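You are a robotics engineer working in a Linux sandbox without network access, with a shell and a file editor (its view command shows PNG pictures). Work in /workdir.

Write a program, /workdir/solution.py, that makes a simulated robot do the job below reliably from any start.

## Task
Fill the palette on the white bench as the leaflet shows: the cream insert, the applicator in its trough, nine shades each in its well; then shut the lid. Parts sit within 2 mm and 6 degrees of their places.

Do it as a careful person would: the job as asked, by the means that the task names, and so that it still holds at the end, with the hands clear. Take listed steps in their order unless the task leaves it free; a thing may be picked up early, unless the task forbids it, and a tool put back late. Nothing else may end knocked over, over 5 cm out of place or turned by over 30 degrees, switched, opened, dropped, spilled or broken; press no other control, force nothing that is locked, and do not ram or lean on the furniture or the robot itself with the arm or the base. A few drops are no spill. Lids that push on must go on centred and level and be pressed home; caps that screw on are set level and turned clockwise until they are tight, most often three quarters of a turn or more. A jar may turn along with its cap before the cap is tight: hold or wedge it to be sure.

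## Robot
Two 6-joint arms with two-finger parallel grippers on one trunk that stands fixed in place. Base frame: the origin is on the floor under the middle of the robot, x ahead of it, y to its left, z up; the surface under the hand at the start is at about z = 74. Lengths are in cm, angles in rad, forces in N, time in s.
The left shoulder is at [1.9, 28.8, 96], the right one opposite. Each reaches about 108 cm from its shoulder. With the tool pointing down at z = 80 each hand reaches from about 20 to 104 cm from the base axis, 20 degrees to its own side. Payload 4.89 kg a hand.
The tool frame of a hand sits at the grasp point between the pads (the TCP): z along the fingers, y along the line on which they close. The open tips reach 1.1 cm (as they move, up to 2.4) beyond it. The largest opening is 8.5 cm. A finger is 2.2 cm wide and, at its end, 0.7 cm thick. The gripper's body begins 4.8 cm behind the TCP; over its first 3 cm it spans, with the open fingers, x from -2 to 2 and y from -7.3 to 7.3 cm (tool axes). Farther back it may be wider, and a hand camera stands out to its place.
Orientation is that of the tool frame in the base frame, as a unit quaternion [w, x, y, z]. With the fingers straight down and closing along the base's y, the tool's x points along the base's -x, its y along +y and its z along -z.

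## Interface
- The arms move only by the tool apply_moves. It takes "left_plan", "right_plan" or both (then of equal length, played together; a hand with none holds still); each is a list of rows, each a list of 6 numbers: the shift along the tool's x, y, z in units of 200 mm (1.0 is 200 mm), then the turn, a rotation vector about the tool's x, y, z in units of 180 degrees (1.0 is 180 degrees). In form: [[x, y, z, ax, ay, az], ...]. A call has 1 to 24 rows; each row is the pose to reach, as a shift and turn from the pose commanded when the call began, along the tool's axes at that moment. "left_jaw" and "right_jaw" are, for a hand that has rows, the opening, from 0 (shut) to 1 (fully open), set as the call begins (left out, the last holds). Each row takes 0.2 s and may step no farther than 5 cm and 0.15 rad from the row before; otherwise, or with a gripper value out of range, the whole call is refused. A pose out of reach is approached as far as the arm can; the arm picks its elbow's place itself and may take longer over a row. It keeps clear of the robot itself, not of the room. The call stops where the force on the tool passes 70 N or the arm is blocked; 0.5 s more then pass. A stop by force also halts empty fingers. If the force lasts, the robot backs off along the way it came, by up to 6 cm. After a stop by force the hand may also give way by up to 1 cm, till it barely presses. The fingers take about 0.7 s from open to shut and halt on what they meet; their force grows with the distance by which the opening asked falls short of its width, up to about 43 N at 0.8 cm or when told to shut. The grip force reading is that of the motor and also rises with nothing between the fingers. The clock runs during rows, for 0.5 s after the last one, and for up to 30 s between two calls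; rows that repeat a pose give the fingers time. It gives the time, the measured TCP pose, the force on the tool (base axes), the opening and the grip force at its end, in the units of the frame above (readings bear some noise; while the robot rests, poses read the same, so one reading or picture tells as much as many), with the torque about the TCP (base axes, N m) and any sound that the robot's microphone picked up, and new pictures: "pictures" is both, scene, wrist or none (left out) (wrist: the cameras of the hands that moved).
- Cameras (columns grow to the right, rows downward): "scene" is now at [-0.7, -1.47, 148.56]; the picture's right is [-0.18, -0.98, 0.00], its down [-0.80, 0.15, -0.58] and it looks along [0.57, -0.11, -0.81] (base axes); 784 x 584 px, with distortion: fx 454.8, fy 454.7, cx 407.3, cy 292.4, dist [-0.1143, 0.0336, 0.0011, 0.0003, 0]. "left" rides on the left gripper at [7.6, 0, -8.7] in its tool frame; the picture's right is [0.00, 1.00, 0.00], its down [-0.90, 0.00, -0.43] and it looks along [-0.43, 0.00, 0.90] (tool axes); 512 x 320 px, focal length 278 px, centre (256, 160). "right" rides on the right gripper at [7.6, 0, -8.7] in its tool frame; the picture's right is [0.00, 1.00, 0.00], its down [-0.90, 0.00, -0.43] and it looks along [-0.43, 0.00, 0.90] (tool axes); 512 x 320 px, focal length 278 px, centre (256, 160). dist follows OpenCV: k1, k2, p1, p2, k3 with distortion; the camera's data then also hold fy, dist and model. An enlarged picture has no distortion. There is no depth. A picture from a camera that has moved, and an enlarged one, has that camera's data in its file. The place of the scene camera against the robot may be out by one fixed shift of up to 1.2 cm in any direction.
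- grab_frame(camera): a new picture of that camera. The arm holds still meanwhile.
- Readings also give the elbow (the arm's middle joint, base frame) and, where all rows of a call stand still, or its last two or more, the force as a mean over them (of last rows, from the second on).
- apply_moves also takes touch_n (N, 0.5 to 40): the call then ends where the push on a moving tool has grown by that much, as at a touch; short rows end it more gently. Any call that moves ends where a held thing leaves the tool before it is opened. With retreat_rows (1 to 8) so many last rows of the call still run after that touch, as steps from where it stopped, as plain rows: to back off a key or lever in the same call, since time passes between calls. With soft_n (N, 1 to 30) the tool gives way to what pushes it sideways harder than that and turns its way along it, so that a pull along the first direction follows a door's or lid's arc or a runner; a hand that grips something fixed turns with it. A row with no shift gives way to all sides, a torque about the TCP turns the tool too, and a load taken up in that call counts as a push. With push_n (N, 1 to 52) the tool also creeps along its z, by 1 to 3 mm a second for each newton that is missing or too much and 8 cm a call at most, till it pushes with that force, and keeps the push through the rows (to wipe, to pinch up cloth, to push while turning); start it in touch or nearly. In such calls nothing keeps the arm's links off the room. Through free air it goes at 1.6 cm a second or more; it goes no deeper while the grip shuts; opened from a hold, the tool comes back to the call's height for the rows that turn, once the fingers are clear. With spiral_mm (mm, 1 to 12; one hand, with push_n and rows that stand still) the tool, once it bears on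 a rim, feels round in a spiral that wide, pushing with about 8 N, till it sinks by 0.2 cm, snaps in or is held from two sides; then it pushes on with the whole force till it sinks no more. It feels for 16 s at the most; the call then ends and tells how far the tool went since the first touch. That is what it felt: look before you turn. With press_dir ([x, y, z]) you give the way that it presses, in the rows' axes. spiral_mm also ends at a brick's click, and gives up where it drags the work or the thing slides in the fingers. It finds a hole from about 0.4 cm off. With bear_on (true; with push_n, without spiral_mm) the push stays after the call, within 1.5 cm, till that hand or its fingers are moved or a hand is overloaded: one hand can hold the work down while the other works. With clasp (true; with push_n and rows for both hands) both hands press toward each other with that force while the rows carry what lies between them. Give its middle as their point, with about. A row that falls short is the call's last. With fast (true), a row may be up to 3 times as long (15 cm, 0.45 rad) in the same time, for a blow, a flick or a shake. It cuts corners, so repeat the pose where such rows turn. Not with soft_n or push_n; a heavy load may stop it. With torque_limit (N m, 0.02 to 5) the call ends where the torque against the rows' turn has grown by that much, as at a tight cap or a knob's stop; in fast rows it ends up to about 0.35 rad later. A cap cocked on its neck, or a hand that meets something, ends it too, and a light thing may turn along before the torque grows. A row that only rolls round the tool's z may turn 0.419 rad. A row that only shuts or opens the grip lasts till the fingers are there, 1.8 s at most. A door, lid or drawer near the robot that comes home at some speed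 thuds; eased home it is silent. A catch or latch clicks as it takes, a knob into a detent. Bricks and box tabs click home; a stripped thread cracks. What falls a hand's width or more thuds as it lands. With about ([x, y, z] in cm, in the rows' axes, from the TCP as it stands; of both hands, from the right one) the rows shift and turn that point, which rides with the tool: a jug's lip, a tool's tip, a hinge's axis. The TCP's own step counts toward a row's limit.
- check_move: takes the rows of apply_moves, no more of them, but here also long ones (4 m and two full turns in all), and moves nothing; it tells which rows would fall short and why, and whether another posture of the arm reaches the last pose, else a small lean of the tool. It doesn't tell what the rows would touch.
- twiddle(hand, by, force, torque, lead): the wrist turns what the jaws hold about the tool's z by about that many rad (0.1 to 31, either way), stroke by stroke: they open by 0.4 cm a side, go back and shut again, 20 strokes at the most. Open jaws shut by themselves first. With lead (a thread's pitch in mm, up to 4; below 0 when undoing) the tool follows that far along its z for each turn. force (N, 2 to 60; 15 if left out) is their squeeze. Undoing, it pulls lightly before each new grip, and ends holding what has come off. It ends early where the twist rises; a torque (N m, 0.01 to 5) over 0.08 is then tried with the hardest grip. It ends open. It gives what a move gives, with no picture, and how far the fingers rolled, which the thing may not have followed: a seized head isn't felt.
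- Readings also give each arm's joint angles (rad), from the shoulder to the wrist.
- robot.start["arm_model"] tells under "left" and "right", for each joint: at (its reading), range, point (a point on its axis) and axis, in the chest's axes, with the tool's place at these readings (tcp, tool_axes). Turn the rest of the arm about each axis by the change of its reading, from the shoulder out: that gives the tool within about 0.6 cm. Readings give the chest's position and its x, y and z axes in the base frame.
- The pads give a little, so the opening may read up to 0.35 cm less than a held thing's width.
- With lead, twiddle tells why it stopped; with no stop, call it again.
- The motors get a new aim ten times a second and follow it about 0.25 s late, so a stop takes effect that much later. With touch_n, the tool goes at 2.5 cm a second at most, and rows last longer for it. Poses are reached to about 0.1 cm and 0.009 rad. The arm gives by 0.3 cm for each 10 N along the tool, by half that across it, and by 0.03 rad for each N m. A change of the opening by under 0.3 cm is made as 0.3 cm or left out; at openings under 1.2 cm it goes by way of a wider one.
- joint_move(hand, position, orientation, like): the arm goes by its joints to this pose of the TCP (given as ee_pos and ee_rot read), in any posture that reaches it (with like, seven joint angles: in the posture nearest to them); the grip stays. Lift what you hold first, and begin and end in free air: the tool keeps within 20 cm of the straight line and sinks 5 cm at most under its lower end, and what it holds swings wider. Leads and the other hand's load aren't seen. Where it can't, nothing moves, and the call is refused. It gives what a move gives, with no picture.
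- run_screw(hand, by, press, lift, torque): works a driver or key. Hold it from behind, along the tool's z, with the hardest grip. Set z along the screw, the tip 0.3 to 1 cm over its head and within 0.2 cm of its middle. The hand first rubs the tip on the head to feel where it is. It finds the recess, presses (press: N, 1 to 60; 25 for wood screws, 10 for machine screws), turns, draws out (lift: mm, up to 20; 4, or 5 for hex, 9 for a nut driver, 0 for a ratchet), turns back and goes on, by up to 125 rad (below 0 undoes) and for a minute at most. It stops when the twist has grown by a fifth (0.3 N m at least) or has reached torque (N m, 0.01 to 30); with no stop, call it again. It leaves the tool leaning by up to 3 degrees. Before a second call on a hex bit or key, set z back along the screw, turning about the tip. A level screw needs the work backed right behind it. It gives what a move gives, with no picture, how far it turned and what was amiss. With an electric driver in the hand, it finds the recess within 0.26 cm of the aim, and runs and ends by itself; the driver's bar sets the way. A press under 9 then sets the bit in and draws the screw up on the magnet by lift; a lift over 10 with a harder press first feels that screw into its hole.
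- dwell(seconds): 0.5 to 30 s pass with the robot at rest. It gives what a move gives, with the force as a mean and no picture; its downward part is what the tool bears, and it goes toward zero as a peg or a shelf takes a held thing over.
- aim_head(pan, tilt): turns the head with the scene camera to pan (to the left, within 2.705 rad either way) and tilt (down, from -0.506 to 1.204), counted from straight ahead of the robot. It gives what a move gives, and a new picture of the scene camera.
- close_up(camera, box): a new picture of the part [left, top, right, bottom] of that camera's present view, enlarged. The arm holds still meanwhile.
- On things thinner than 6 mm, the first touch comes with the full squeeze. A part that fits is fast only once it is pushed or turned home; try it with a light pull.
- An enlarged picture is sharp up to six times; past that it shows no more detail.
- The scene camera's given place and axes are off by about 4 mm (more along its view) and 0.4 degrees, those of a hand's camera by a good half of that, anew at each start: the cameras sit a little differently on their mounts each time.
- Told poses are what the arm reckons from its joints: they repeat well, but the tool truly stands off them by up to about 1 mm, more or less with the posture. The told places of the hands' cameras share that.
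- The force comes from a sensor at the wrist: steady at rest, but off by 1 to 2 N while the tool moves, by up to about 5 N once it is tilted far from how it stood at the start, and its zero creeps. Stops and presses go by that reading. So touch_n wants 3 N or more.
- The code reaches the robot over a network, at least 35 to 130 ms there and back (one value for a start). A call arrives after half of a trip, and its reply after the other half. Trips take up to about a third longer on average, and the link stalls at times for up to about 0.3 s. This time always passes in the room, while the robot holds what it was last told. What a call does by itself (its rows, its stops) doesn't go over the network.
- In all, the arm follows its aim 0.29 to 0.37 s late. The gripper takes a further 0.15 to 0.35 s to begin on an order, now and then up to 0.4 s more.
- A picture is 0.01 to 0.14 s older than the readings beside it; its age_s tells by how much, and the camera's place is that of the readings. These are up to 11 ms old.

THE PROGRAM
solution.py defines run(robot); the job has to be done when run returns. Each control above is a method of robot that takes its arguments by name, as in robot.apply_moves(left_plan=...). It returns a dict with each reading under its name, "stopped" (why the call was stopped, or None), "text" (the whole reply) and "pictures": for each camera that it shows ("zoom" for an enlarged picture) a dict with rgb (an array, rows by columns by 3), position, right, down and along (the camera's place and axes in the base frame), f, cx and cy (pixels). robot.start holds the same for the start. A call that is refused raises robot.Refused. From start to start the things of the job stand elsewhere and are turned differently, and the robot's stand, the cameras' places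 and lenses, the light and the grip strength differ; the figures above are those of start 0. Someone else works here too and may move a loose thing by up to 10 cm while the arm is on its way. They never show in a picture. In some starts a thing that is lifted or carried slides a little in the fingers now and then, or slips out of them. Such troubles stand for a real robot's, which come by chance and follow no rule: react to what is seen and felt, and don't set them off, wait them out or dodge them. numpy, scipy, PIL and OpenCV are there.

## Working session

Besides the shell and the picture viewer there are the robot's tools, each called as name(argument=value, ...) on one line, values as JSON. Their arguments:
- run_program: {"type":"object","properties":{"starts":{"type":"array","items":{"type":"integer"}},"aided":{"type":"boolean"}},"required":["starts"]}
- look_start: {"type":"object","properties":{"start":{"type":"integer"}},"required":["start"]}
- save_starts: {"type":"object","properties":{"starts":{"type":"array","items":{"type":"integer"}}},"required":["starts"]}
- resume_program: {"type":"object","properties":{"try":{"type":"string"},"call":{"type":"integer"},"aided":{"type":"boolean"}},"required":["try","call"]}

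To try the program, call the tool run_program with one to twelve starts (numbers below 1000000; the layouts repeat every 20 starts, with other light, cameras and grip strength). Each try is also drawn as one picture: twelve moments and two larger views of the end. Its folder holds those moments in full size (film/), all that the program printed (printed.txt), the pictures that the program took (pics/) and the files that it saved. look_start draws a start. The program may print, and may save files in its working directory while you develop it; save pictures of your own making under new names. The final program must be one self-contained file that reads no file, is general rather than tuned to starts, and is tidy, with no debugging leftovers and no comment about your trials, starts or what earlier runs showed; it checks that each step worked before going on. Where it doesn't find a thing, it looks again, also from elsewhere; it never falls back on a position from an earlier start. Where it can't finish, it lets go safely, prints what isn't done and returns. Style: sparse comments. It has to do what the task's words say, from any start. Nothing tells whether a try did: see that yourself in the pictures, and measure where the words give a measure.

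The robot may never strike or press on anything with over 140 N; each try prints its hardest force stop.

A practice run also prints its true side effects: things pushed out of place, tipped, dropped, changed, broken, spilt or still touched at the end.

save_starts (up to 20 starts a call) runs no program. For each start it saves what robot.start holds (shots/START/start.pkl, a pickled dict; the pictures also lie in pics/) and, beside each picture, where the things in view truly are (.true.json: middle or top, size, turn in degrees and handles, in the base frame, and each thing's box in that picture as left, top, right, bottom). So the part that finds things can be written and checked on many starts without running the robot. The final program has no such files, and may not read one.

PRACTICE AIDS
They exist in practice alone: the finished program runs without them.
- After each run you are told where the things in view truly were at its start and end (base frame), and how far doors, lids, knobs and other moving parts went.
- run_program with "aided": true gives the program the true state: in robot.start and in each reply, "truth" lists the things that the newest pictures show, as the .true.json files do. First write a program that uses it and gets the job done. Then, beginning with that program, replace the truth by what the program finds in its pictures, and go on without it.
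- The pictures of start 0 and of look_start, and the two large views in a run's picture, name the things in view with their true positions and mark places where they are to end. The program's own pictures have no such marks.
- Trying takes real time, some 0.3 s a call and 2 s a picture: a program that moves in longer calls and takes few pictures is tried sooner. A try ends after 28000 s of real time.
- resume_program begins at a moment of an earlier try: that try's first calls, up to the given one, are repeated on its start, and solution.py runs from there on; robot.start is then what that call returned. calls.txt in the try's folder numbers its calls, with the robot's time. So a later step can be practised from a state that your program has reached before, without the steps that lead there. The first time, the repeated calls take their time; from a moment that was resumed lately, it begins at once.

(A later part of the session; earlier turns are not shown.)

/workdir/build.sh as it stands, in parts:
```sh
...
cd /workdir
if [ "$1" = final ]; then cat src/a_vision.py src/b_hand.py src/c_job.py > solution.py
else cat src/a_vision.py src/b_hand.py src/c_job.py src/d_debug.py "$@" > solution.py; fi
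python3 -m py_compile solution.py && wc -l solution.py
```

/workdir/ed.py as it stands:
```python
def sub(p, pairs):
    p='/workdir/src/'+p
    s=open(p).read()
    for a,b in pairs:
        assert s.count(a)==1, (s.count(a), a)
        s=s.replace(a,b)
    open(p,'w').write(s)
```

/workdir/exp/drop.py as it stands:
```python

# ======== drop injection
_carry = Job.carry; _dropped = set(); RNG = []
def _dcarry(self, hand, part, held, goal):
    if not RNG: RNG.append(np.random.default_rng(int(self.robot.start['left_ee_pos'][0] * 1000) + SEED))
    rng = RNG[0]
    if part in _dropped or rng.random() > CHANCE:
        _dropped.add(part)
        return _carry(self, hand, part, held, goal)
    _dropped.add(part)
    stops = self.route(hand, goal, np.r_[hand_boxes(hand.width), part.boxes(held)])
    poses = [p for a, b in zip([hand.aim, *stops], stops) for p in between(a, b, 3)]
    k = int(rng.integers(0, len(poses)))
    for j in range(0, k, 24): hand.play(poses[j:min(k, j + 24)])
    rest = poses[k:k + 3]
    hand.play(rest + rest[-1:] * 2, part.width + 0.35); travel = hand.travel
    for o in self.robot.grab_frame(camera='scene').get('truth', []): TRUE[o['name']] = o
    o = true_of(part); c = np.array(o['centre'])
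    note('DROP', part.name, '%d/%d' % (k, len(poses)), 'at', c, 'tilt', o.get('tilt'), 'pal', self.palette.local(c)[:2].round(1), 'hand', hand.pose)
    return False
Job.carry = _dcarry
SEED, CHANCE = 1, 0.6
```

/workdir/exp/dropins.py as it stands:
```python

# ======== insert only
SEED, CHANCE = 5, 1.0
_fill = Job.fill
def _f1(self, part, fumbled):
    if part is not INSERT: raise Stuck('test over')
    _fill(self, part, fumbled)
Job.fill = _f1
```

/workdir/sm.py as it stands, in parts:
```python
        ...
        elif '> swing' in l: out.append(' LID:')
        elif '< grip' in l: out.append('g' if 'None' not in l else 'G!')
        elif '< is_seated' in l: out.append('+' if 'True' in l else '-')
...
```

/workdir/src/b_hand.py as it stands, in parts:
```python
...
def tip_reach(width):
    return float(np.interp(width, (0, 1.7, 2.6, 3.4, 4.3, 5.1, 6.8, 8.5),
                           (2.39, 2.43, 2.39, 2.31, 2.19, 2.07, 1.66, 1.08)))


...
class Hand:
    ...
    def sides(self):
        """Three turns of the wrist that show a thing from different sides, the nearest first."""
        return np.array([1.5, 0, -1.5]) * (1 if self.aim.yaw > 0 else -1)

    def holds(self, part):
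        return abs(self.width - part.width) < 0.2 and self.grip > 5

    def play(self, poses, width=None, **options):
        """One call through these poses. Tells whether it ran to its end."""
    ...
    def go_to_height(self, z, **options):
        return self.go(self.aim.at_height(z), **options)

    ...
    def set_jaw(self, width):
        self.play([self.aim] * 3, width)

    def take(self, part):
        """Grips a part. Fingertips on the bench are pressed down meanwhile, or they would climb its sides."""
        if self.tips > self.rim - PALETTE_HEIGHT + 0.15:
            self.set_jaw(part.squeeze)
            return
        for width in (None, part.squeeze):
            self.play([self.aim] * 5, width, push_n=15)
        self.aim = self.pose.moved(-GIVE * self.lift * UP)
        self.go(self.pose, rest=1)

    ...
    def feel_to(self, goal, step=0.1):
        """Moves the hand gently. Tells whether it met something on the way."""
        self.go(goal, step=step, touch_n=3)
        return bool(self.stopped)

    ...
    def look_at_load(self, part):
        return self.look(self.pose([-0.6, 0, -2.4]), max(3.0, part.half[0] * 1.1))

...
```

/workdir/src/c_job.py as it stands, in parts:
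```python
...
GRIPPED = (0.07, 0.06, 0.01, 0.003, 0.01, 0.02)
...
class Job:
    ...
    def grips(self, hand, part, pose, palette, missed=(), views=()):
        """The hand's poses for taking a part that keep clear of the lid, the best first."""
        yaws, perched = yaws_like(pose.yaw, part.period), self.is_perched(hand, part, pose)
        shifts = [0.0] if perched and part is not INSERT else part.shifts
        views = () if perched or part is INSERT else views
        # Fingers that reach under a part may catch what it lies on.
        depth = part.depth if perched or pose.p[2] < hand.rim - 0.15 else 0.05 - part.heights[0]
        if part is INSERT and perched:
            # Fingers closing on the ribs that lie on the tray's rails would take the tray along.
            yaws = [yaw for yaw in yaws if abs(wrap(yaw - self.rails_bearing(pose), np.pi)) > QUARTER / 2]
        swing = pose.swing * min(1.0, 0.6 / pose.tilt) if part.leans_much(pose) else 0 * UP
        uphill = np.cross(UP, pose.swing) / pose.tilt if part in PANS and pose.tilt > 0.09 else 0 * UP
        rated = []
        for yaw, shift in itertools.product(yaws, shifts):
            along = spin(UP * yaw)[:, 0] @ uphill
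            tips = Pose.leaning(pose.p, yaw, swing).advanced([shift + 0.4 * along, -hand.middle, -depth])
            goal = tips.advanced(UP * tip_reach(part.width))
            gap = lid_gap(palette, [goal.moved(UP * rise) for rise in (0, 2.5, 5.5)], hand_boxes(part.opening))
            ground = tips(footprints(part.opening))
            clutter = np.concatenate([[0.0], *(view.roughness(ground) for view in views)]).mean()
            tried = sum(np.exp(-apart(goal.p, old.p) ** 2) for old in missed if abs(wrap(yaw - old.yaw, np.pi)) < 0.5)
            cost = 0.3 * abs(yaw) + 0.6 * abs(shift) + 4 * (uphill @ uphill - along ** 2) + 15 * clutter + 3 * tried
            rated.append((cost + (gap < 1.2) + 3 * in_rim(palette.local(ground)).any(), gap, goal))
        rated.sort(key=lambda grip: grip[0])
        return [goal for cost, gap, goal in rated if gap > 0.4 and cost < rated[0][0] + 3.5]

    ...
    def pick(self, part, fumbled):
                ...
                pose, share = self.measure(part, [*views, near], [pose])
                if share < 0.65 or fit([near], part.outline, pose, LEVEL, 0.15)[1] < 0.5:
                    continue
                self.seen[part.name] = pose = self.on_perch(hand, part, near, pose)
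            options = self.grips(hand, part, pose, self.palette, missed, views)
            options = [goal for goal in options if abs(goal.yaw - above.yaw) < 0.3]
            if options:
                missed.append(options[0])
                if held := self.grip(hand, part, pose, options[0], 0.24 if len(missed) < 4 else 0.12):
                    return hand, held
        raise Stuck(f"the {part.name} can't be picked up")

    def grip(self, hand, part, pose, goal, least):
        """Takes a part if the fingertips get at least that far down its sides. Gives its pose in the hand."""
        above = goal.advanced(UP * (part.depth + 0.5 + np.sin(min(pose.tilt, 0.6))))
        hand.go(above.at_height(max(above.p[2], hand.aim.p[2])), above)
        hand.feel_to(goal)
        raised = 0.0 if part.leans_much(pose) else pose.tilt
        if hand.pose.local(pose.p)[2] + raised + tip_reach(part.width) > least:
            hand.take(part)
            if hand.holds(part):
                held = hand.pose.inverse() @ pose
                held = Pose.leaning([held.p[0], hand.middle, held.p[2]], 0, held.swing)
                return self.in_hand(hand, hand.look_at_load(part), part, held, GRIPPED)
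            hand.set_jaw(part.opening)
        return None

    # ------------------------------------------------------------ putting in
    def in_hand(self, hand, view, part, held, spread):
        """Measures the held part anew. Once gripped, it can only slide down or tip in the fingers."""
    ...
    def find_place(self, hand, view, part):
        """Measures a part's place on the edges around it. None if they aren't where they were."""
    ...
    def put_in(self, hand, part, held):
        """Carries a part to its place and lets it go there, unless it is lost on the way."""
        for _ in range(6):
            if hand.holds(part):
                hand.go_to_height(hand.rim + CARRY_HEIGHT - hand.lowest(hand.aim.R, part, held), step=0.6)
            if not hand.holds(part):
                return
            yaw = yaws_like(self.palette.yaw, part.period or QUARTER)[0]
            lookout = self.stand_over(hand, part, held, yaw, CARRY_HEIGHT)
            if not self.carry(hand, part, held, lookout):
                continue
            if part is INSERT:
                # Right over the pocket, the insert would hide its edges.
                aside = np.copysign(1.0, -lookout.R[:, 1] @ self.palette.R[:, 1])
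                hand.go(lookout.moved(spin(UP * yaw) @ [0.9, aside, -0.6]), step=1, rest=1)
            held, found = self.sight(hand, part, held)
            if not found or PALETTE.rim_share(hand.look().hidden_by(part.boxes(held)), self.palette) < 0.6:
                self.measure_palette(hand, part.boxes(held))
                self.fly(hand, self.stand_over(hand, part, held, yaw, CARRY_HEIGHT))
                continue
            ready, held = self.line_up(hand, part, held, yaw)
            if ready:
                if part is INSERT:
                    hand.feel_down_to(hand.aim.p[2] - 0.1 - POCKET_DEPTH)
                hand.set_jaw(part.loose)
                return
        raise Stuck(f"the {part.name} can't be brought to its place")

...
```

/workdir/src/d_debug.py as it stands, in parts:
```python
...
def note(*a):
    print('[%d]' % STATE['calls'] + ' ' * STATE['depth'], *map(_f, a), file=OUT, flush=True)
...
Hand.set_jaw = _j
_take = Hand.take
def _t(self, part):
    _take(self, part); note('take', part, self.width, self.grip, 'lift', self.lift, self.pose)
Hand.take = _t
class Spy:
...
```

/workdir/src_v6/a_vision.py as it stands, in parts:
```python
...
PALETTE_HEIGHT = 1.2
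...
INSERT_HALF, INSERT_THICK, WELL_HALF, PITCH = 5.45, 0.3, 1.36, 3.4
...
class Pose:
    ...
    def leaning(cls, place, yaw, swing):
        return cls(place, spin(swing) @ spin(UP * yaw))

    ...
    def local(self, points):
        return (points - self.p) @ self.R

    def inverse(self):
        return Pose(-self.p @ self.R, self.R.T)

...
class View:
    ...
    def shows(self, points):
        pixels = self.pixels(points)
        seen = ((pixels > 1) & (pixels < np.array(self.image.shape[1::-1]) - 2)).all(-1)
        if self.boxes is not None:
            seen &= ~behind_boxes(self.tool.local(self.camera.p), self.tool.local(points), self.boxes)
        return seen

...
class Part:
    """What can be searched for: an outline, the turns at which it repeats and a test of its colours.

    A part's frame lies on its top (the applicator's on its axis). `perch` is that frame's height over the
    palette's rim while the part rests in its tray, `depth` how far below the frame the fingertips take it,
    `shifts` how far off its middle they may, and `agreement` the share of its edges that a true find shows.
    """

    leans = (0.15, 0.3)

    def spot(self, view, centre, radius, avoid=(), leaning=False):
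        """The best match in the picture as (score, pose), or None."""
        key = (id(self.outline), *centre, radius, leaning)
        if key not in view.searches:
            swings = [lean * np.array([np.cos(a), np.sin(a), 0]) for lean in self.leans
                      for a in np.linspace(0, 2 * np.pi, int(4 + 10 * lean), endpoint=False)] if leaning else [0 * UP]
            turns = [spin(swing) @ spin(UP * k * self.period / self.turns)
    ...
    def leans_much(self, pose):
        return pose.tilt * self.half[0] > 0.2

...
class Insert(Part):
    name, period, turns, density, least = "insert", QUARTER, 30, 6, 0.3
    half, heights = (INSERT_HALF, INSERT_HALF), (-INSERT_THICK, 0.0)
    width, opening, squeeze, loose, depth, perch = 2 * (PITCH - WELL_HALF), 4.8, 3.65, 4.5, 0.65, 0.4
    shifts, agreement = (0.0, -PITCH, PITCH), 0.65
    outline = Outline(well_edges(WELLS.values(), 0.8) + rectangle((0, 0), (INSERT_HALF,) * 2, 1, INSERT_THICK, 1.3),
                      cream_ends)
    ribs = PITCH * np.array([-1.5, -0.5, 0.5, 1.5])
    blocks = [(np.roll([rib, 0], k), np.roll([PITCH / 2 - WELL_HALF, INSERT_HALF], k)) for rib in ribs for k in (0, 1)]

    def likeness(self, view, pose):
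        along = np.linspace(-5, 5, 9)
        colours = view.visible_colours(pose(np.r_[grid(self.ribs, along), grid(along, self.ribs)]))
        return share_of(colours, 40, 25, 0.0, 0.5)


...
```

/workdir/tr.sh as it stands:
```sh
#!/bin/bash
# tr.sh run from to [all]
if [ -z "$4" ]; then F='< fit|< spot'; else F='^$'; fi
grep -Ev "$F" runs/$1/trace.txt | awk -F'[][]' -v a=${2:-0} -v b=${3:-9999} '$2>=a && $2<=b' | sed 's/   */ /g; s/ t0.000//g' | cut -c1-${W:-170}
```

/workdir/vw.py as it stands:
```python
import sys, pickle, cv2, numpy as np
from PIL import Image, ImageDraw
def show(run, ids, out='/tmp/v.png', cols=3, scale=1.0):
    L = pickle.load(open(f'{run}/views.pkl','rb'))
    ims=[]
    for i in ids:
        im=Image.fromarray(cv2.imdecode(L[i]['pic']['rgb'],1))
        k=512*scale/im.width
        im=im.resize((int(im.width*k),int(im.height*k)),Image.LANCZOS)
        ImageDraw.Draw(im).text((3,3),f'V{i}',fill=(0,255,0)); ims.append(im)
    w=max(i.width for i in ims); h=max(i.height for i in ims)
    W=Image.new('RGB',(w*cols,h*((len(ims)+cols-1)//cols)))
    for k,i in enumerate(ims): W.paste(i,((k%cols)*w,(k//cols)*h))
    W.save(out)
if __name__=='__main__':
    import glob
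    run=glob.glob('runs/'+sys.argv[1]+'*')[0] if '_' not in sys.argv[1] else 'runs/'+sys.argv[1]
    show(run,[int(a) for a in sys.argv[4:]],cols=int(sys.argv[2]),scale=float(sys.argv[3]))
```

```bash
cd /workdir && python3 - <<'E'
from ed import sub
sub('b_hand.py',[('''    def take(self, part):
        """Grips a part. Fingertips on the bench are pressed down meanwhile, or they would climb its sides."""
        if self.tips > self.rim - PALETTE_HEIGHT + 0.15:
            self.set_jaw(part.squeeze)
            return
        for width in (None, part.squeeze):
            self.play([self.aim] * 5, width, push_n=15)
''','''    def pinch(self, width):
        """Grips with the fingertips pressed on the ground, which keeps them from climbing a thin part's sides."""
        for jaw in (None, width):
            self.play([self.aim] * 5, jaw, push_n=15)
''')])
sub('c_job.py',[('''                if held := self.grip(hand, part, pose, options[0], 0.24 if len(missed) < 4 else 0.12):''',
'''                if held := self.grip(hand, part, pose, options[0], len(missed) < 4):'''),
('''    def grip(self, hand, part, pose, goal, least):
        """Takes a part if the fingertips get at least that far down its sides. Gives its pose in the hand."""''',
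'''    def grip(self, hand, part, pose, goal, choosy):
        """Takes a part if the fingertips get far enough down its sides. Gives its pose in the hand."""'''),
('''        hand.feel_to(goal)
        raised = 0.0 if part.leans_much(pose) else pose.tilt
        if hand.pose.local(pose.p)[2] + raised + tip_reach(part.width) > least:
            hand.take(part)
            if hand.holds(part):
                held = hand.pose.inverse() @ pose
                held = Pose.leaning([held.p[0], hand.middle, held.p[2]], 0, held.swing)
                return self.in_hand(hand, hand.look_at_load(part), part, held, GRIPPED)
            hand.set_jaw(part.opening)
        return None
''','''        grounded = hand.feel_to(goal)
        bite = hand.pose.local(pose.p)[2] + tip_reach(part.width) + pose.tilt * (not part.leans_much(pose))
        on_bench = hand.tips < hand.rim - PALETTE_HEIGHT + 0.15
        if bite < part.bite * (1 if choosy and not on_bench else 0.5):
            return None
        if grounded and (on_bench or bite < part.bite):
            hand.pinch(part.squeeze)
        else:
            hand.set_jaw(part.squeeze)
        if not hand.holds(part):
            hand.set_jaw(part.opening)
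            return None
        held = hand.pose.inverse() @ pose
        held = Pose.leaning([held.p[0], hand.middle, held.p[2]], 0, held.swing)
        return self.in_hand(hand, hand.look_at_load(part), part, held, GRIPPED)
''')])
sub('a_vision.py',[('''    `shifts` how far off its middle they may, and `agreement` the share of its edges that a true find shows.
    """

    leans = (0.15, 0.3)''','''    `bite` how far at the least, `shifts` how far off its middle they may, and `agreement` the share of its
    edges that a true find shows.
    """

    leans, bite = (0.15, 0.3), 0.24'''),
('''    shifts, agreement = (0.0, -PITCH, PITCH), 0.65''','''    bite, shifts, agreement = 0.38, (0.0, -PITCH, PITCH), 0.65''')])
sub('d_debug.py',[('''_take = Hand.take
def _t(self, part):
    _take(self, part); note('take', part, self.width, self.grip, 'lift', self.lift, self.pose)
Hand.take = _t''','''_take = Hand.pinch
def _t(self, w):
    _take(self, w); note('pinch', w, self.width, self.grip, 'lift', self.lift, self.pose)
Hand.pinch = _t''')])
E
sed -i "s/        elif '< grip' in l/        elif ' pinch ' in l: out.append('p')\n        elif '< grip' in l/" sm.py
./build.sh exp/drop.py exp/dropins.py; W=190 ./tr.sh 047_start102 42 160 | grep -v "measure_pal\|> locate\|< locate\|on_perch\|settle" | cut -c1-170 | sed -E 's/\(<.*>\) ->/->/' | head -70
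```

```text
1638 solution.py
[42] DROP insert 17/20 at [66.6 -8.6 75.3] tilt 4 pal [4.4 1.2] hand <70.46 -6.51 78.90 y26.3 t0.002>
[42] < put_in right insert <-0.02 -0.07 -1.57 y0.2 t0.011> -> None
[44] jaw 4.80 -> 4.87 0.10 lift -0.60 <70.45 -6.49 79.44 y25.8 t0.002>
[51] < measure insert (V16 V17 V18) (<66.60 -8.12 74.50 y27.0> <66.57 -8.39 75.10 y27.0> <66.54 -8.66 75.70 y27.0> <66.78 -8.12 74.50 y27.0 t0.150> <66.74 -8.39 75.10 y27
[54] < measure insert (V16 V17 V18 V19) -> (<66.60 -8.49 75.49 y26.7 t0.065> 1.00)
[56] < feel_to right <66.67 -8.38 77.35 y26.7 t0.065> -> False
[57] jaw 3.65 -> 3.67 9.90 lift 6.70 <66.75 -8.39 77.65 y26.5 t0.066>
[57] take insert 3.67 9.90 lift 6.70 <66.75 -8.39 77.65 y26.5 t0.066>
[58] jaw 4.80 -> 4.84 0.00 lift 0.00 <66.77 -8.41 77.71 y26.5 t0.067>
[58] < grip right insert <66.60 -8.49 75.49 y26.7 t0.065> <66.67 -8.38 77.35 y26.7 t0.065> 0.24 -> None
[66] < measure insert (V20 V21 V22) (<66.62 -7.84 74.50 y27.0> <66.60 -8.12 75.10 y27.0> <66.58 -8.39 75.70 y27.0> <66.62 -8.02 74.50 y27.0 t0.150> <66.60 -8.28 75.10 y27
[69] < measure insert (V20 V21 V22 V23) -> (<66.54 -8.32 75.48 y26.5 t0.064> 1.00)
[71] < feel_to right <66.71 -8.23 77.34 y-63.5 t0.064> -> False
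[72] jaw 3.65 -> 4.09 17.70 lift 0.20 <66.75 -8.25 77.33 y-63.5 t0.065>
[72] take insert 4.09 17.70 lift 0.20 <66.75 -8.25 77.33 y-63.5 t0.065>
[73] < in_hand right V24 insert <-0.03 -0.07 -1.86 y0.0 t0.004> (0.07 0.06 0.01 0.00 0.01 0.02) -> <-0.05 -0.04 -1.85 y-0.0 t0.007>
[73] TRUE held insert [ 0.116 0.01 -1.883] tilt 4 est <-0.05 -0.04 -1.85 y-0.0 t0.007>
[73] < grip right insert <66.54 -8.32 75.48 y26.5 t0.064> <66.71 -8.23 77.34 y-63.5 t0.064> 0.24 -> <-0.05 -0.04 -1.85 y-0.0 t0.007>
[74] < route right <70.48 -6.47 78.82 y26.3> arr -> (<69.10 -3.80 79.12 y-63.5> <69.10 -3.80 79.12 y26.3> <70.48 -6.47 78.82 y26.3>)
[79] < in_hand right V25 insert <-0.05 -0.04 -1.85 y-0.0 t0.007> (0.00 0.06 0.25 0.00 0.02 0.02) -> <-0.05 -0.00 -1.65 y-0.0 t0.014>
[79] TRUE held insert [ 0.105 -0.049 -1.96 ] tilt 0 est <-0.05 -0.00 -1.65 y-0.0 t0.014>
[80] < find_place right V26 insert -> <70.43 -6.51 75.02 y-153.7>
[84] < feel_to right <70.47 -6.48 77.47 y26.2 t0.002> 0.15 -> False
[85] < feel_to right <70.47 -6.47 76.88 y26.2 t0.003> 0.10 -> True
[86] jaw 4.50 -> 4.48 0.10 lift -0.30 <70.48 -6.46 77.41 y26.1 t0.003>
[86] < put_in right insert <-0.05 -0.04 -1.85 y-0.0 t0.007> -> None
[88] jaw 4.80 -> 4.79 0.00 lift -0.40 <70.47 -6.45 77.98 y26.1 t0.003>
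[96] < find_place right V28 insert -> <70.44 -6.49 75.03 y-153.7 t0.001>
[96] < find_place right V29 insert -> <70.42 -6.44 75.03 y-153.8>
[96] < find_place right V30 insert -> <70.45 -6.48 75.03 y-153.7>
[96] < measure insert (V28 V29 V30) (<70.44 -6.47 75.02 y-153.7>) (0.20 0.20 0.30 0.10 0.10 0.05) 0.20 0.01 -> (<70.54 -6.40 75.32 y-153.4 t0.043> 1.00)
[96] < check right insert (V28 V29 V30) -> <70.54 -6.40 75.32 y-153.4 t0.043>
[96] < is_seated right insert <70.54 -6.40 75.32 y-153.4 t0.043> -> False
[102] < measure insert (V31 V32 V33) (<70.56 -6.70 74.50 y27.0> <70.54 -6.44 75.10 y27.0> <70.52 -6.18 75.70 y27.0> <70.56 -6.70 74.50 y27.0 t0.150> <70.54 -6.44 75.10 y2
[105] < measure insert (V31 V32 V33 V34) -> (<70.54 -6.41 75.34 y26.6 t0.042> 1.00)
[107] < feel_to right <70.47 -6.44 77.20 y26.6 t0.042> -> False
[108] !! stopped in row 2 (right hand): the held thing left the tool; the commanded pose is now the measured one
[108] jaw 3.65 -> 4.65 0.10 lift -0.10 <70.47 -6.41 77.15 y26.6 t0.046>
[108] take insert 4.65 0.10 lift -0.10 <70.47 -6.41 77.15 y26.6 t0.046>
[109] jaw 4.80 -> 4.76 0.00 lift -0.20 <70.47 -6.41 77.16 y26.6 t0.047>
[109] < grip right insert <70.54 -6.41 75.34 y26.6 t0.042> <70.47 -6.44 77.20 y26.6 t0.042> 0.24 -> None
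[117] < measure insert (V35 V36 V37) (<70.56 -5.94 74.50 y27.0> <70.54 -6.20 75.10 y27.0> <70.53 -6.46 75.70 y27.0> <70.56 -5.94 74.50 y24.0 t0.150> <70.54 -6.20 75.10 y2
[120] < measure insert (V35 V36 V37 V38) -> (<70.51 -6.29 75.32 y26.6 t0.042> 1.00)
[122] < feel_to right <70.44 -6.32 77.19 y-63.4 t0.042> -> False
[123] jaw 3.65 -> 3.75 1.20 lift 4.40 <70.51 -6.36 77.51 y-63.1 t0.047>
[123] take insert 3.75 1.20 lift 4.40 <70.51 -6.36 77.51 y-63.1 t0.047>
[124] jaw 4.80 -> 4.79 0.10 lift -0.40 <70.50 -6.36 77.46 y-63.1 t0.047>
[124] < grip right insert <70.51 -6.29 75.32 y26.6 t0.042> <70.44 -6.32 77.19 y-63.4 t0.042> 0.24 -> None
[132] < measure insert (V39 V40 V41) (<70.70 -6.59 74.50 y27.0> <70.68 -6.33 75.10 y27.0> <70.65 -6.07 75.70 y27.0> <70.53 -6.59 74.50 y27.0 t0.150> <70.51 -6.33 75.10 y2
[135] < measure insert (V39 V40 V41 V42) -> (<70.60 -6.26 75.35 y27.0 t0.043> 1.00)
[137] < feel_to right <73.55 -4.76 77.37 y27.0 t0.043> -> False
[138] !! stopped in row 3 (right hand): the held thing left the tool; the commanded pose is now the measured one
[138] jaw 3.65 -> 3.64 0.30 lift 0.70 <73.63 -4.75 77.70 y27.0 t0.046>
[138] take insert 3.64 0.30 lift 0.70 <73.63 -4.75 77.70 y27.0 t0.046>
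[139] jaw 4.80 -> 4.84 0.10 lift 0.00 <73.64 -4.75 77.70 y27.0 t0.045>
[139] < grip right insert <70.60 -6.26 75.35 y27.0 t0.043> <73.55 -4.76 77.37 y27.0 t0.043> 0.24 -> None
[147] < measure insert (V43 V44 V45) (<70.62 -5.79 74.50 y27.0> <70.60 -6.05 75.10 y27.0> <70.59 -6.32 75.70 y27.0> <70.62 -5.79 74.50 y27.0 t0.150> <70.60 -6.05 75.10 y2
[150] < measure insert (V43 V44 V45 V46) -> (<70.57 -6.18 75.33 y27.2 t0.044> 1.00)
[152] < feel_to right <67.48 -7.77 77.05 y27.2 t0.044> -> False
[153] jaw 3.65 -> 4.09 18.10 lift 0.40 <67.45 -7.78 77.06 y27.2 t0.047>
[153] take insert 4.09 18.10 lift 0.40 <67.45 -7.78 77.06 y27.2 t0.047>
[154] < in_hand right V47 insert <3.43 -0.00 -1.89 y0.0 t0.005> (0.07 0.06 0.01 0.00 0.01 0.02) -> <3.43 0.02 -1.88 y-0.1 t0.004>
[154] TRUE held insert [ 3.436 -0.028 -1.972] tilt 2 est <3.43 0.02 -1.88 y-0.1 t0.004>
[154] < grip right insert <70.57 -6.18 75.33 y27.2 t0.044> <67.48 -7.77 77.05 y27.2 t0.044> 0.12 -> <3.43 0.02 -1.88 y-0.1 t0.004>
[155] < route right <67.37 -8.02 78.82 y26.4> arr -> (<67.37 -8.02 78.82 y26.4>)
[158] < in_hand right V48 insert <3.43 0.02 -1.88 y-0.1 t0.004> (0.00 0.06 0.25 0.00 0.02 0.02) -> <3.43 0.01 -1.86 y-0.2 t0.003>
[158] TRUE held insert [ 3.465 -0.039 -1.935] tilt 0 est <3.43 0.01 -1.86 y-0.2 t0.003>
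[159] < find_place right V49 insert -> <70.42 -6.22 75.03 y-153.3>
```

run_program(starts=[102,116,108], aided=true)

```text
start 102: the program ran to its end; ended at 396 s after 212 calls; force stops 0; side effects: none; picture: runs/049_start102/film.png
truly, at the start (base frame, cm): papaya palette middle [70.0, -5.7, 74.6], turned -154.0 degrees; nine well insert middle [73.2, -32.1, 75.4], turned -83.0 degrees; square ivory matte pan middle [56.4, 29.0, 75.5], turned -83.0 degrees; round peach metallic pan middle [63.8, -33.3, 75.5], turned -83.0 degrees; square lemon shimmer pan middle [57.0, -27.3, 75.5], turned -83.0 degrees; square pink metallic pan middle [64.1, 16.2, 75.5], turned -83.0 degrees; round coral red matte pan middle [57.3, 22.2, 75.5], turned -83.0 degrees; square marigold satin pan middle [58.7, -40.8, 75.5], turned -83.0 degrees; square lilac matte pan middle [62.4, 29.7, 75.5], turned -83.0 degrees; round berry glitter pan middle [63.0, -26.5, 75.5], turned -83.0 degrees; round cocoa satin pan middle [58.1, 15.5, 75.5], turned -83.0 degrees; sponge applicator middle [72.8, 24.1, 75.6], turned -173.0 degrees; square fern shimmer pan middle [63.2, 23.0, 75.5], turned -83.0 degrees; left eyeshadow tray middle [66.8, 23.4, 74.8], turned -83.0 degrees; square lagoon matte pan middle [64.7, -40.0, 75.5], turned -83.0 degrees; round cobalt metallic pan middle [57.9, -34.0, 75.5], turned -83.0 degrees
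truly, at the end (base frame, cm): papaya palette middle [70.0, -5.5, 74.6], turned -154.0 degrees; nine well insert middle [70.4, -6.4, 74.9], turned 26.0 degrees; square ivory matte pan middle [56.4, 29.0, 75.5], turned -83.0 degrees; round peach metallic pan middle [63.8, -33.3, 75.5], turned -83.0 degrees; square lemon shimmer pan middle [57.0, -27.3, 75.5], turned -83.0 degrees; square pink metallic pan middle [64.1, 16.2, 75.5], turned -83.0 degrees; round coral red matte pan middle [57.3, 22.2, 75.5], turned -83.0 degrees; square marigold satin pan middle [58.7, -40.8, 75.5], turned -83.0 degrees; square lilac matte pan middle [62.4, 29.7, 75.5], turned -83.0 degrees; round berry glitter pan middle [63.0, -26.5, 75.5], turned -83.0 degrees; round cocoa satin pan middle [58.1, 15.5, 75.5], turned -83.0 degrees; sponge applicator middle [72.8, 24.1, 75.6], turned -173.0 degrees; square lagoon matte pan middle [64.7, -40.0, 75.5], turned -83.0 degrees; round cobalt metallic pan middle [57.9, -34.0, 75.5], turned -83.0 degrees; right eyeshadow tray middle [67.4, -32.8, 74.6], turned -83.0 degrees
truly, parts that move: papaya palette lid turns from 0 (shut) to 140 (open) degrees: 140 at the start, 140 to 140 on the way, 140 at the end
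Stopped: test over. Not done: applicator, ivory, peach, lemon, pink, coral, marigold, lilac, berry, cocoa, lid.

start 116: the program ran to its end; ended at 307 s after 157 calls; force stops 0; side effects: none; picture: runs/049_start116/film.png
truly, at the start (base frame, cm): papaya palette middle [52.6, 2.5, 74.6], turned -166.0 degrees; nine well insert middle [60.0, -27.8, 75.4], turned -83.0 degrees; square ivory matte pan middle [48.9, 40.9, 75.5], turned -100.0 degrees; round peach metallic pan middle [50.7, -28.9, 75.5], turned -83.0 degrees; square lemon shimmer pan middle [43.9, -22.9, 75.5], turned -83.0 degrees; square pink metallic pan middle [52.6, 26.5, 75.5], turned -100.0 degrees; round coral red matte pan middle [47.8, 34.2, 75.5], turned -100.0 degrees; square marigold satin pan middle [45.5, -36.4, 75.5], turned -83.0 degrees; square lilac matte pan middle [54.9, 39.9, 75.5], turned -100.0 degrees; round berry glitter pan middle [49.9, -22.2, 75.5], turned -83.0 degrees; round cocoa satin pan middle [46.7, 27.5, 75.5], turned -100.0 degrees; sponge applicator middle [63.3, 31.6, 75.6], turned 170.0 degrees; left eyeshadow tray middle [57.3, 32.6, 74.8], turned -100.0 degrees; square fern shimmer pan middle [53.7, 33.2, 75.5], turned -100.0 degrees; square lagoon matte pan middle [51.5, -35.7, 75.5], turned -83.0 degrees; right eyeshadow tray middle [54.2, -28.5, 74.6], turned -83.0 degrees
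truly, at the end (base frame, cm): papaya palette middle [52.6, 2.5, 74.6], turned -166.0 degrees; nine well insert middle [52.9, 1.4, 74.9], turned -165.0 degrees; square ivory matte pan middle [48.9, 40.9, 75.5], turned -100.0 degrees; round peach metallic pan middle [50.1, -29.1, 75.5], turned -83.0 degrees; square lemon shimmer pan middle [43.3, -23.1, 75.5], turned -83.0 degrees; square pink metallic pan middle [52.6, 26.5, 75.5], turned -100.0 degrees; round coral red matte pan middle [47.8, 34.2, 75.5], turned -100.0 degrees; square marigold satin pan middle [44.9, -36.6, 75.5], turned -83.0 degrees; square lilac matte pan middle [54.9, 39.9, 75.5], turned -100.0 degrees; round berry glitter pan middle [49.3, -22.3, 75.5], turned -83.0 degrees; round cocoa satin pan middle [46.7, 27.5, 75.5], turned -100.0 degrees; sponge applicator middle [63.3, 31.6, 75.6], turned 170.0 degrees; square lagoon matte pan middle [50.9, -35.9, 75.5], turned -83.0 degrees; square fern shimmer pan middle [53.7, 33.2, 75.5], turned -100.0 degrees; left eyeshadow tray middle [57.3, 32.6, 74.8], turned -100.0 degrees; round cobalt metallic pan middle [44.1, -29.8, 75.5], turned -83.0 degrees
truly, parts that move: papaya palette lid turns from 0 (shut) to 140 (open) degrees: 140 at the start, 140 to 140 on the way, 140 at the end
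Stopped: test over. Not done: applicator, ivory, peach, lemon, pink, coral, marigold, lilac, berry, cocoa, lid.

start 108: the program ran to its end; ended at 357 s after 208 calls; force stops 0; side effects: none; picture: runs/049_start108/film.png
truly, at the start (base frame, cm): papaya palette middle [67.5, 3.3, 74.6], turned -116.0 degrees; nine well insert middle [73.6, -25.1, 75.4], turned -90.0 degrees; square ivory matte pan middle [55.1, 38.5, 75.5], turned -96.0 degrees; round peach metallic pan middle [64.2, -25.1, 75.5], turned -90.0 degrees; square lemon shimmer pan middle [58.2, -18.3, 75.5], turned -90.0 degrees; square pink metallic pan middle [59.7, 24.3, 75.5], turned -96.0 degrees; round coral red matte pan middle [54.4, 31.7, 75.5], turned -96.0 degrees; square marigold satin pan middle [58.3, -31.9, 75.5], turned -90.0 degrees; square lilac matte pan middle [61.1, 37.9, 75.5], turned -96.0 degrees; round berry glitter pan middle [64.2, -18.3, 75.5], turned -90.0 degrees; round cocoa satin pan middle [53.7, 25.0, 75.5], turned -96.0 degrees; sponge applicator middle [70.0, 30.1, 75.6], turned 174.0 degrees; square lagoon matte pan middle [64.3, -31.9, 75.5], turned -90.0 degrees; round cobalt metallic pan middle [58.2, -25.1, 75.5], turned -90.0 degrees; right eyeshadow tray middle [67.8, -25.1, 74.6], turned -90.0 degrees; square fern shimmer pan middle [60.4, 31.1, 75.5], turned -96.0 degrees
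truly, at the end (base frame, cm): papaya palette middle [67.5, 3.3, 74.6], turned -116.0 degrees; nine well insert middle [67.6, 3.3, 75.1], turned -116.0 degrees; square ivory matte pan middle [55.1, 38.5, 75.5], turned -96.0 degrees; round peach metallic pan middle [64.2, -25.1, 75.5], turned -90.0 degrees; square lemon shimmer pan middle [58.2, -18.3, 75.5], turned -90.0 degrees; square pink metallic pan middle [59.7, 24.3, 75.5], turned -96.0 degrees; round coral red matte pan middle [54.4, 31.7, 75.5], turned -96.0 degrees; square marigold satin pan middle [58.3, -31.9, 75.5], turned -90.0 degrees; square lilac matte pan middle [61.1, 37.9, 75.5], turned -96.0 degrees; round berry glitter pan middle [64.2, -18.3, 75.5], turned -90.0 degrees; round cocoa satin pan middle [53.7, 25.0, 75.5], turned -96.0 degrees; sponge applicator middle [70.0, 30.1, 75.6], turned 174.0 degrees; square fern shimmer pan middle [60.4, 31.1, 75.5], turned -96.0 degrees; square lagoon matte pan middle [64.3, -31.9, 75.5], turned -90.0 degrees; left eyeshadow tray middle [64.0, 30.7, 74.8], turned -96.0 degrees; round cobalt metallic pan middle [58.2, -25.1, 75.5], turned -90.0 degrees
truly, parts that move: papaya palette lid turns from 0 (shut) to 140 (open) degrees: 140 at the start, 140 to 140 on the way, 140 at the end
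Stopped: the insert can't be brought to its place. Not done: insert, applicator, ivory, peach, lemon, pink, coral, marigold, lilac, berry, cocoa, lid.
```

```bash
cd /workdir && python3 sm.py 049 | grep -v '^   ' | sed -E 's/(G!){4,}/G!+/g'; W=400 ./tr.sh 049_start108 38 210 | grep -v "> locate\|< locate\|on_perch\|settle" | sed -E 's/\(<.*>\) ->/->/' | cut -c1-150 | head -90
```

```text
049_start102 l inse:g<z75.3 t4 4.5,1.1 @42>G!g-[LOST@113]G!g-g+ OVER:+
049_start108 l inse:g<z75.4 t9 21.3,16. @41>G!G!G!gfffSSSffSSSf
049_start116 l inse:g<z75.4 t0 2.4,30.3 @41>g[LOST@59]G!G!g[LOST@105]g+ OVER:+
[38] < in_hand right V15 insert <0.01 0.00 -1.54 y0.0 t0.008> (0.07 0.06 0.01 0.00 0.01 0.02) -> <0.03 -0.03 -1.51 y-0.2 t0.013>
[38] TRUE held insert [-0.019 0.028 -1.6 ] tilt 0 est <0.03 -0.03 -1.51 y-0.2 t0.013>
[38] < grip right insert <73.68 -25.07 75.61 y-0.0 t0.001> <73.68 -25.07 77.18 y90.0> True -> <0.03 -0.03 -1.51 y-0.2 t0.013>
[39] < route right <68.49 2.93 78.81 y-25.8> arr -> (<68.20 -14.76 78.81 y90.3> <64.32 -6.76 78.81 y-25.8> <68.49 2.93 78.81 y-25.8>)
[41] DROP insert 0/25 at [ 72.6 -22.8 75.4] tilt 9 pal [21.3 16. ] hand <69.55 -17.35 78.80 y90.3 t0.004>
[41] < put_in right insert <0.03 -0.03 -1.51 y-0.2 t0.013> -> None
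[43] jaw 4.80 -> 4.83 0.10 lift -0.60 <69.57 -17.38 79.41 y90.3 t0.004>
[50] < measure insert (V16 V17 V18) (<72.67 -22.27 74.49 y0.0> <72.64 -22.51 75.09 y0.0> <72.60 -22.74 75.69 y0.0> <72.67 -22.27 74.49 y0.0 t0.150> <7
[53] < measure insert (V16 V17 V18 V19) -> (<72.59 -22.72 75.58 y0.2 t0.156> 1.00)
[55] < feel_to right <72.59 -22.39 77.43 y0.2 t0.156> -> False
[55] < grip right insert <72.59 -22.72 75.58 y0.2 t0.156> <72.59 -22.39 77.43 y0.2 t0.156> True -> None
[63] < measure insert (V20 V21 V22) (<72.61 -22.25 74.49 y0.0> <72.59 -22.51 75.09 y0.0> <72.57 -22.77 75.69 y0.0> <72.61 -22.25 74.49 y0.0 t0.150> <7
[66] < measure insert (V20 V21 V22 V23) -> (<72.59 -22.70 75.58 y0.2 t0.155> 1.00)
[68] < feel_to right <72.62 -22.41 77.43 y-89.8 t0.155> -> False
[68] < grip right insert <72.59 -22.70 75.58 y0.2 t0.155> <72.62 -22.41 77.43 y-89.8 t0.155> True -> None
[76] < measure insert (V24 V25 V26) (<72.61 -23.18 74.49 y0.0> <72.59 -22.91 75.09 y0.0> <72.58 -22.65 75.69 y0.0> <72.61 -23.18 74.49 y0.0 t0.150> <7
[79] < measure insert (V24 V25 V26 V27) -> (<72.58 -22.71 75.59 y0.2 t0.156> 1.00)
[81] < feel_to right <69.17 -22.39 77.42 y0.2 t0.156> -> False
[81] < grip right insert <72.58 -22.71 75.59 y0.2 t0.156> <69.17 -22.39 77.42 y0.2 t0.156> True -> None
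[89] < measure insert (V28 V29 V30) (<72.60 -22.24 74.49 y0.0> <72.58 -22.50 75.09 y0.0> <72.56 -22.76 75.69 y0.0> <72.60 -22.24 74.49 y0.0 t0.150> <7
[92] < measure insert (V28 V29 V30 V31) -> (<72.57 -22.71 75.60 y0.1 t0.157> 1.00)
[94] < feel_to right <75.97 -22.38 77.44 y0.1 t0.157> -> False
[95] jaw 3.65 -> 4.08 19.60 lift 0.40 <75.94 -22.36 77.41 y0.1 t0.154>
[96] < in_hand right V32 insert <-3.38 -0.03 -1.83 y0.0 t0.006> (0.07 0.06 0.01 0.00 0.01 0.02) -> <-3.40 0.02 -1.82 y0.3 t0.005>
[96] TRUE held insert [-3.452 -0.045 -1.869] tilt 8 est <-3.40 0.02 -1.82 y0.3 t0.005>
[96] < grip right insert <72.57 -22.71 75.60 y0.1 t0.157> <75.97 -22.38 77.44 y0.1 t0.157> False -> <-3.40 0.02 -1.82 y0.3 t0.005>
[97] < route right <71.55 1.36 78.81 y-26.2> arr -> (<69.52 -12.07 79.51 y0.1> <67.46 -8.29 79.51 y0.1> <71.55 1.36 78.81 y-26.2>)
[102] < in_hand right V33 insert <-3.40 0.02 -1.82 y0.3 t0.005> (0.00 0.06 0.25 0.00 0.02 0.02) -> <-3.41 0.07 -1.85 y0.3 t0.009>
[102] TRUE held insert [-3.426 -0.016 -1.86 ] tilt 1 est <-3.41 0.07 -1.85 y0.3 t0.009>
[103] < find_place right V34 insert -> None
[107] < measure_palette right arr -> V35
[110] < route right <71.54 1.28 78.81 y-26.4> arr -> (<71.54 1.28 78.81 y-26.4>)
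[113] < in_hand right V36 insert <-3.41 0.07 -1.85 y0.3 t0.009> (0.00 0.06 0.25 0.00 0.02 0.02) -> <-3.42 0.06 -1.89 y0.3 t0.011>
[113] TRUE held insert [-3.394 -0.062 -1.86 ] tilt 1 est <-3.42 0.06 -1.89 y0.3 t0.011>
[114] < find_place right V37 insert -> None
[118] < measure_palette right arr -> V38
[121] < route right <71.54 1.27 78.86 y-26.3> arr -> (<71.54 1.27 78.86 y-26.3>)
[124] < in_hand right V39 insert <-3.42 0.06 -1.89 y0.3 t0.011> (0.00 0.06 0.25 0.00 0.02 0.02) -> <-3.42 0.05 -1.83 y0.3 t0.011>
[124] TRUE held insert [-3.406 -0.064 -1.833] tilt 1 est <-3.42 0.05 -1.83 y0.3 t0.011>
[125] < find_place right V40 insert -> None
[128] > search palette
[128] > survey (palette) 0.00
[133] < survey -> True
[133] < search -> None
[135] > search palette
[135] > survey (palette) 0.00
[140] < survey -> True
[140] < search -> None
[142] > search palette
[142] > survey (palette) 0.00
[147] < survey -> True
[147] < search -> None
[149] < measure_palette right arr -> V56
[152] < route right <71.57 1.29 78.81 y-26.3> arr -> (<71.57 1.29 78.81 y-26.3>)
[155] < in_hand right V57 insert <-3.42 0.05 -1.83 y0.3 t0.011> (0.00 0.06 0.25 0.00 0.02 0.02) -> <-3.42 0.05 -1.99 y0.1 t0.038>
[155] TRUE held insert [-3.35 -0.051 -2.018] tilt 2 est <-3.42 0.05 -1.99 y0.1 t0.038>
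[156] < find_place right V58 insert -> None
[159] < measure_palette right arr -> V59
[162] < route right <70.52 1.89 78.87 y-25.5 t0.038> arr -> (<70.52 1.89 78.87 y-25.5 t0.038>)
[165] < in_hand right V60 insert <-3.42 0.05 -1.99 y0.1 t0.038> (0.00 0.06 0.25 0.00 0.02 0.02) -> <-3.42 0.05 -2.02 y-0.1 t0.039>
[165] TRUE held insert [-3.464 0.001 -2.049] tilt 1 est <-3.42 0.05 -2.02 y-0.1 t0.039>
[166] < find_place right V61 insert -> None
[169] > search palette
[169] > survey (palette) 0.00
[174] < survey -> True
[174] < search -> None
[176] > search palette
[176] > survey (palette) 0.00
[181] < survey -> True
[181] < search -> None
[183] > search palette
[183] > survey (palette) 0.00
[188] < survey -> True
[188] < search -> None
[190] < measure_palette right arr -> V77
[193] < route right <71.67 1.31 78.87 y-25.9 t0.039> arr -> (<71.67 1.31 78.87 y-25.9 t0.039>)
[196] < in_hand right V78 insert <-3.42 0.05 -2.02 y-0.1 t0.039> (0.00 0.06 0.25 0.00 0.02 0.02) -> <-3.42 0.06 -2.04 y-0.0 t0.036>
[196] TRUE held insert [-3.397 0.014 -2.045] tilt 1 est <-3.42 0.06 -2.04 y-0.0 t0.036>
[197] < find_place right V79 insert -> None
[200] < measure_palette right arr -> V80
[203] < feel_to right <70.64 1.79 76.22 y-25.6 t0.001> 0.20 -> True
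[204] jaw 5.05 -> 5.07 0.00 lift 0.20 <70.65 1.80 77.67 y-25.7 t0.003>
[207] END inse 0.96 z+0.2 appl 25.46 z+0.9 ivor 38.50 z+0.6 peac 27.44 z+0.6 lemo 20.37 z+0.6 pink 21.06 z+0.6 cora 32.10 z+0.6 mari 32.84 z+0.6 lila 
```

```bash
cd /workdir && python3 vw.py 049_start108 2 1.2 34 35 37 38; W=200 ./tr.sh 049_start108 103 108 all | cut -c1-200
```

```text
[103] < fit (V34) <67.56 3.34 75.19 y-115.9> (0.15 0.15 0.01 0.00 0.00 0.01) -> (<67.58 3.37 75.19 y-116.0> 0.00)
[103] < fit (V34) <67.56 3.34 75.19 y-115.9> (0.15 0.15 0.01 0.00 0.00 0.01) -> (<67.58 3.37 75.19 y-116.0> 0.00)
[103] < fit (V34) <67.25 3.50 75.19 y-115.9> (0.15 0.15 0.01 0.00 0.00 0.01) -> (<67.26 3.53 75.19 y-116.0> 0.00)
[103] < fit (V34) <67.87 3.19 75.19 y-115.9> (0.15 0.15 0.01 0.00 0.00 0.01) -> (<67.87 3.23 75.19 y-116.0> 0.00)
[103] < fit (V34) <67.71 3.66 75.19 y-115.9> (0.15 0.15 0.01 0.00 0.00 0.01) -> (<67.59 3.38 75.19 y-116.0> 0.00)
[103] < fit (V34) <67.40 3.81 75.19 y-115.9> (0.15 0.15 0.01 0.00 0.00 0.01) -> (<67.26 3.53 75.19 y-116.0> 0.00)
[103] < fit (V34) <68.03 3.50 75.19 y-115.9> (0.15 0.15 0.01 0.00 0.00 0.01) -> (<67.87 3.23 75.19 y-115.9> 0.00)
[103] < fit (V34) <67.41 3.03 75.19 y-115.9> (0.15 0.15 0.01 0.00 0.00 0.01) -> (<67.58 3.37 75.19 y-116.0> 0.00)
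[103] < fit (V34) <67.09 3.18 75.19 y-115.9> (0.15 0.15 0.01 0.00 0.00 0.01) -> (<67.26 3.52 75.19 y-115.9> 0.00)
[103] < fit (V34) <67.72 2.87 75.19 y-115.9> (0.15 0.15 0.01 0.00 0.00 0.01) -> (<67.87 3.23 75.19 y-116.0> 0.00)
[103] < find_place right V34 insert -> None
[107] < spot palette V35 [67.56 3.342 75.191] 12 -> (0.45 <66.99 3.63 75.19 y-116.0>)
[107] < fit (V35) <66.99 3.63 75.19 y-116.0> (0.30 0.30 0.03 0.00 0.00 0.05) 0.50 -> (<67.58 3.32 75.19 y-116.1> 1.00)
[107] < measure_palette right arr -> V35
```

View /tmp/v.png

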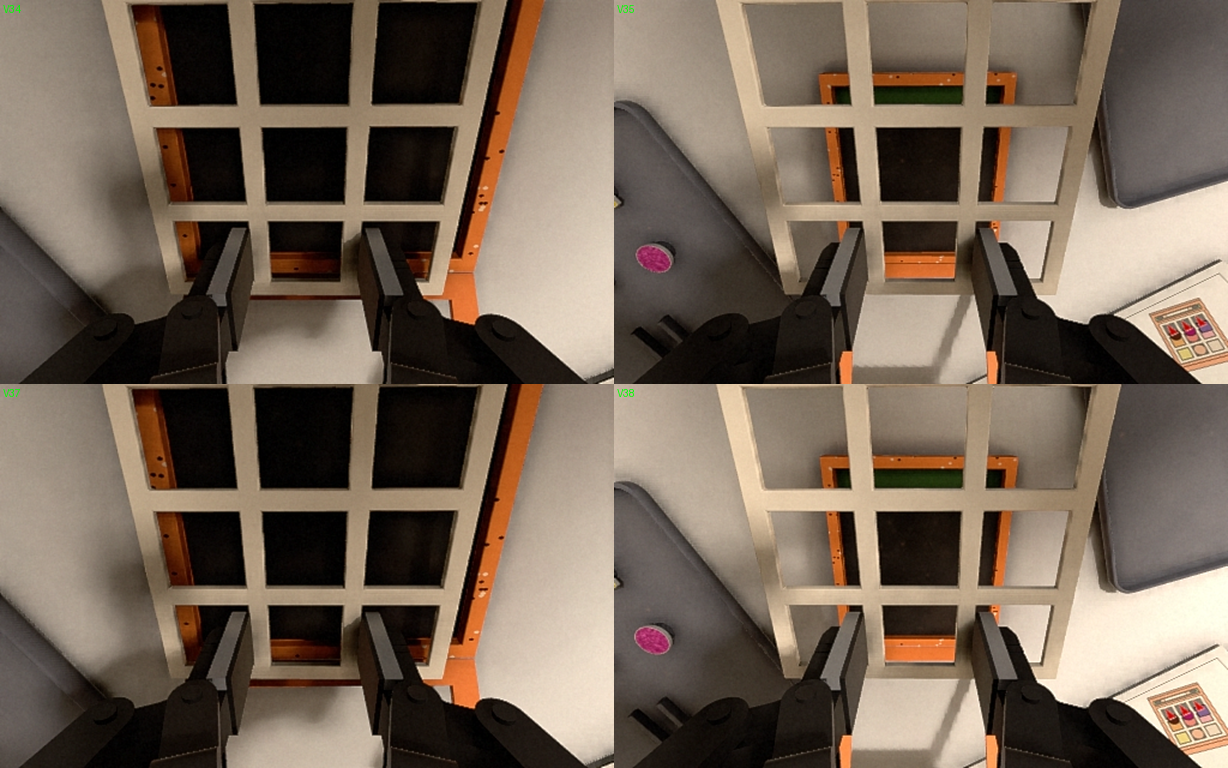

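```bash
cd /workdir && grep -H "< grip.* insert.*-> <-\?3\." runs/*/trace.txt | sed -E 's/runs\/([^/]*)\/trace.txt:(\[[0-9]+\]).*-> (<[^ ]+).*/\1 \2 \3/' | tr '\n' ';'; echo; grep -c "find_place.*insert -> None" runs/03[3-9]*/trace.txt runs/04*/trace.txt | grep -v ":0"
```

```text
031_start15 [96] <-3.36;032_start10 [69] <3.40;047_start102 [154] <3.43;047_start116 [92] <-3.50;047_start116 [159] <-3.38;049_start108 [96] <-3.40;049_start116 [103] <-3.42;
runs/049_start108/trace.txt:6
```

```bash
cd /workdir && python3 - <<'E'
from ed import sub
sub('c_job.py',[('''        for _ in range(6):
            if hand.holds(part):
                hand.go_to_height(''','''        for attempt in range(6):
            if hand.holds(part):
                hand.go_to_height('''),
('[0.9, aside, -0.6]','[0.9, aside, 1.5 * attempt - 0.6]'),
('else 0.05 - part.heights[0]','else part.bite + 0.16')])
E
./build.sh exp/drop.py exp/dropins.py
```

```text
1638 solution.py
```

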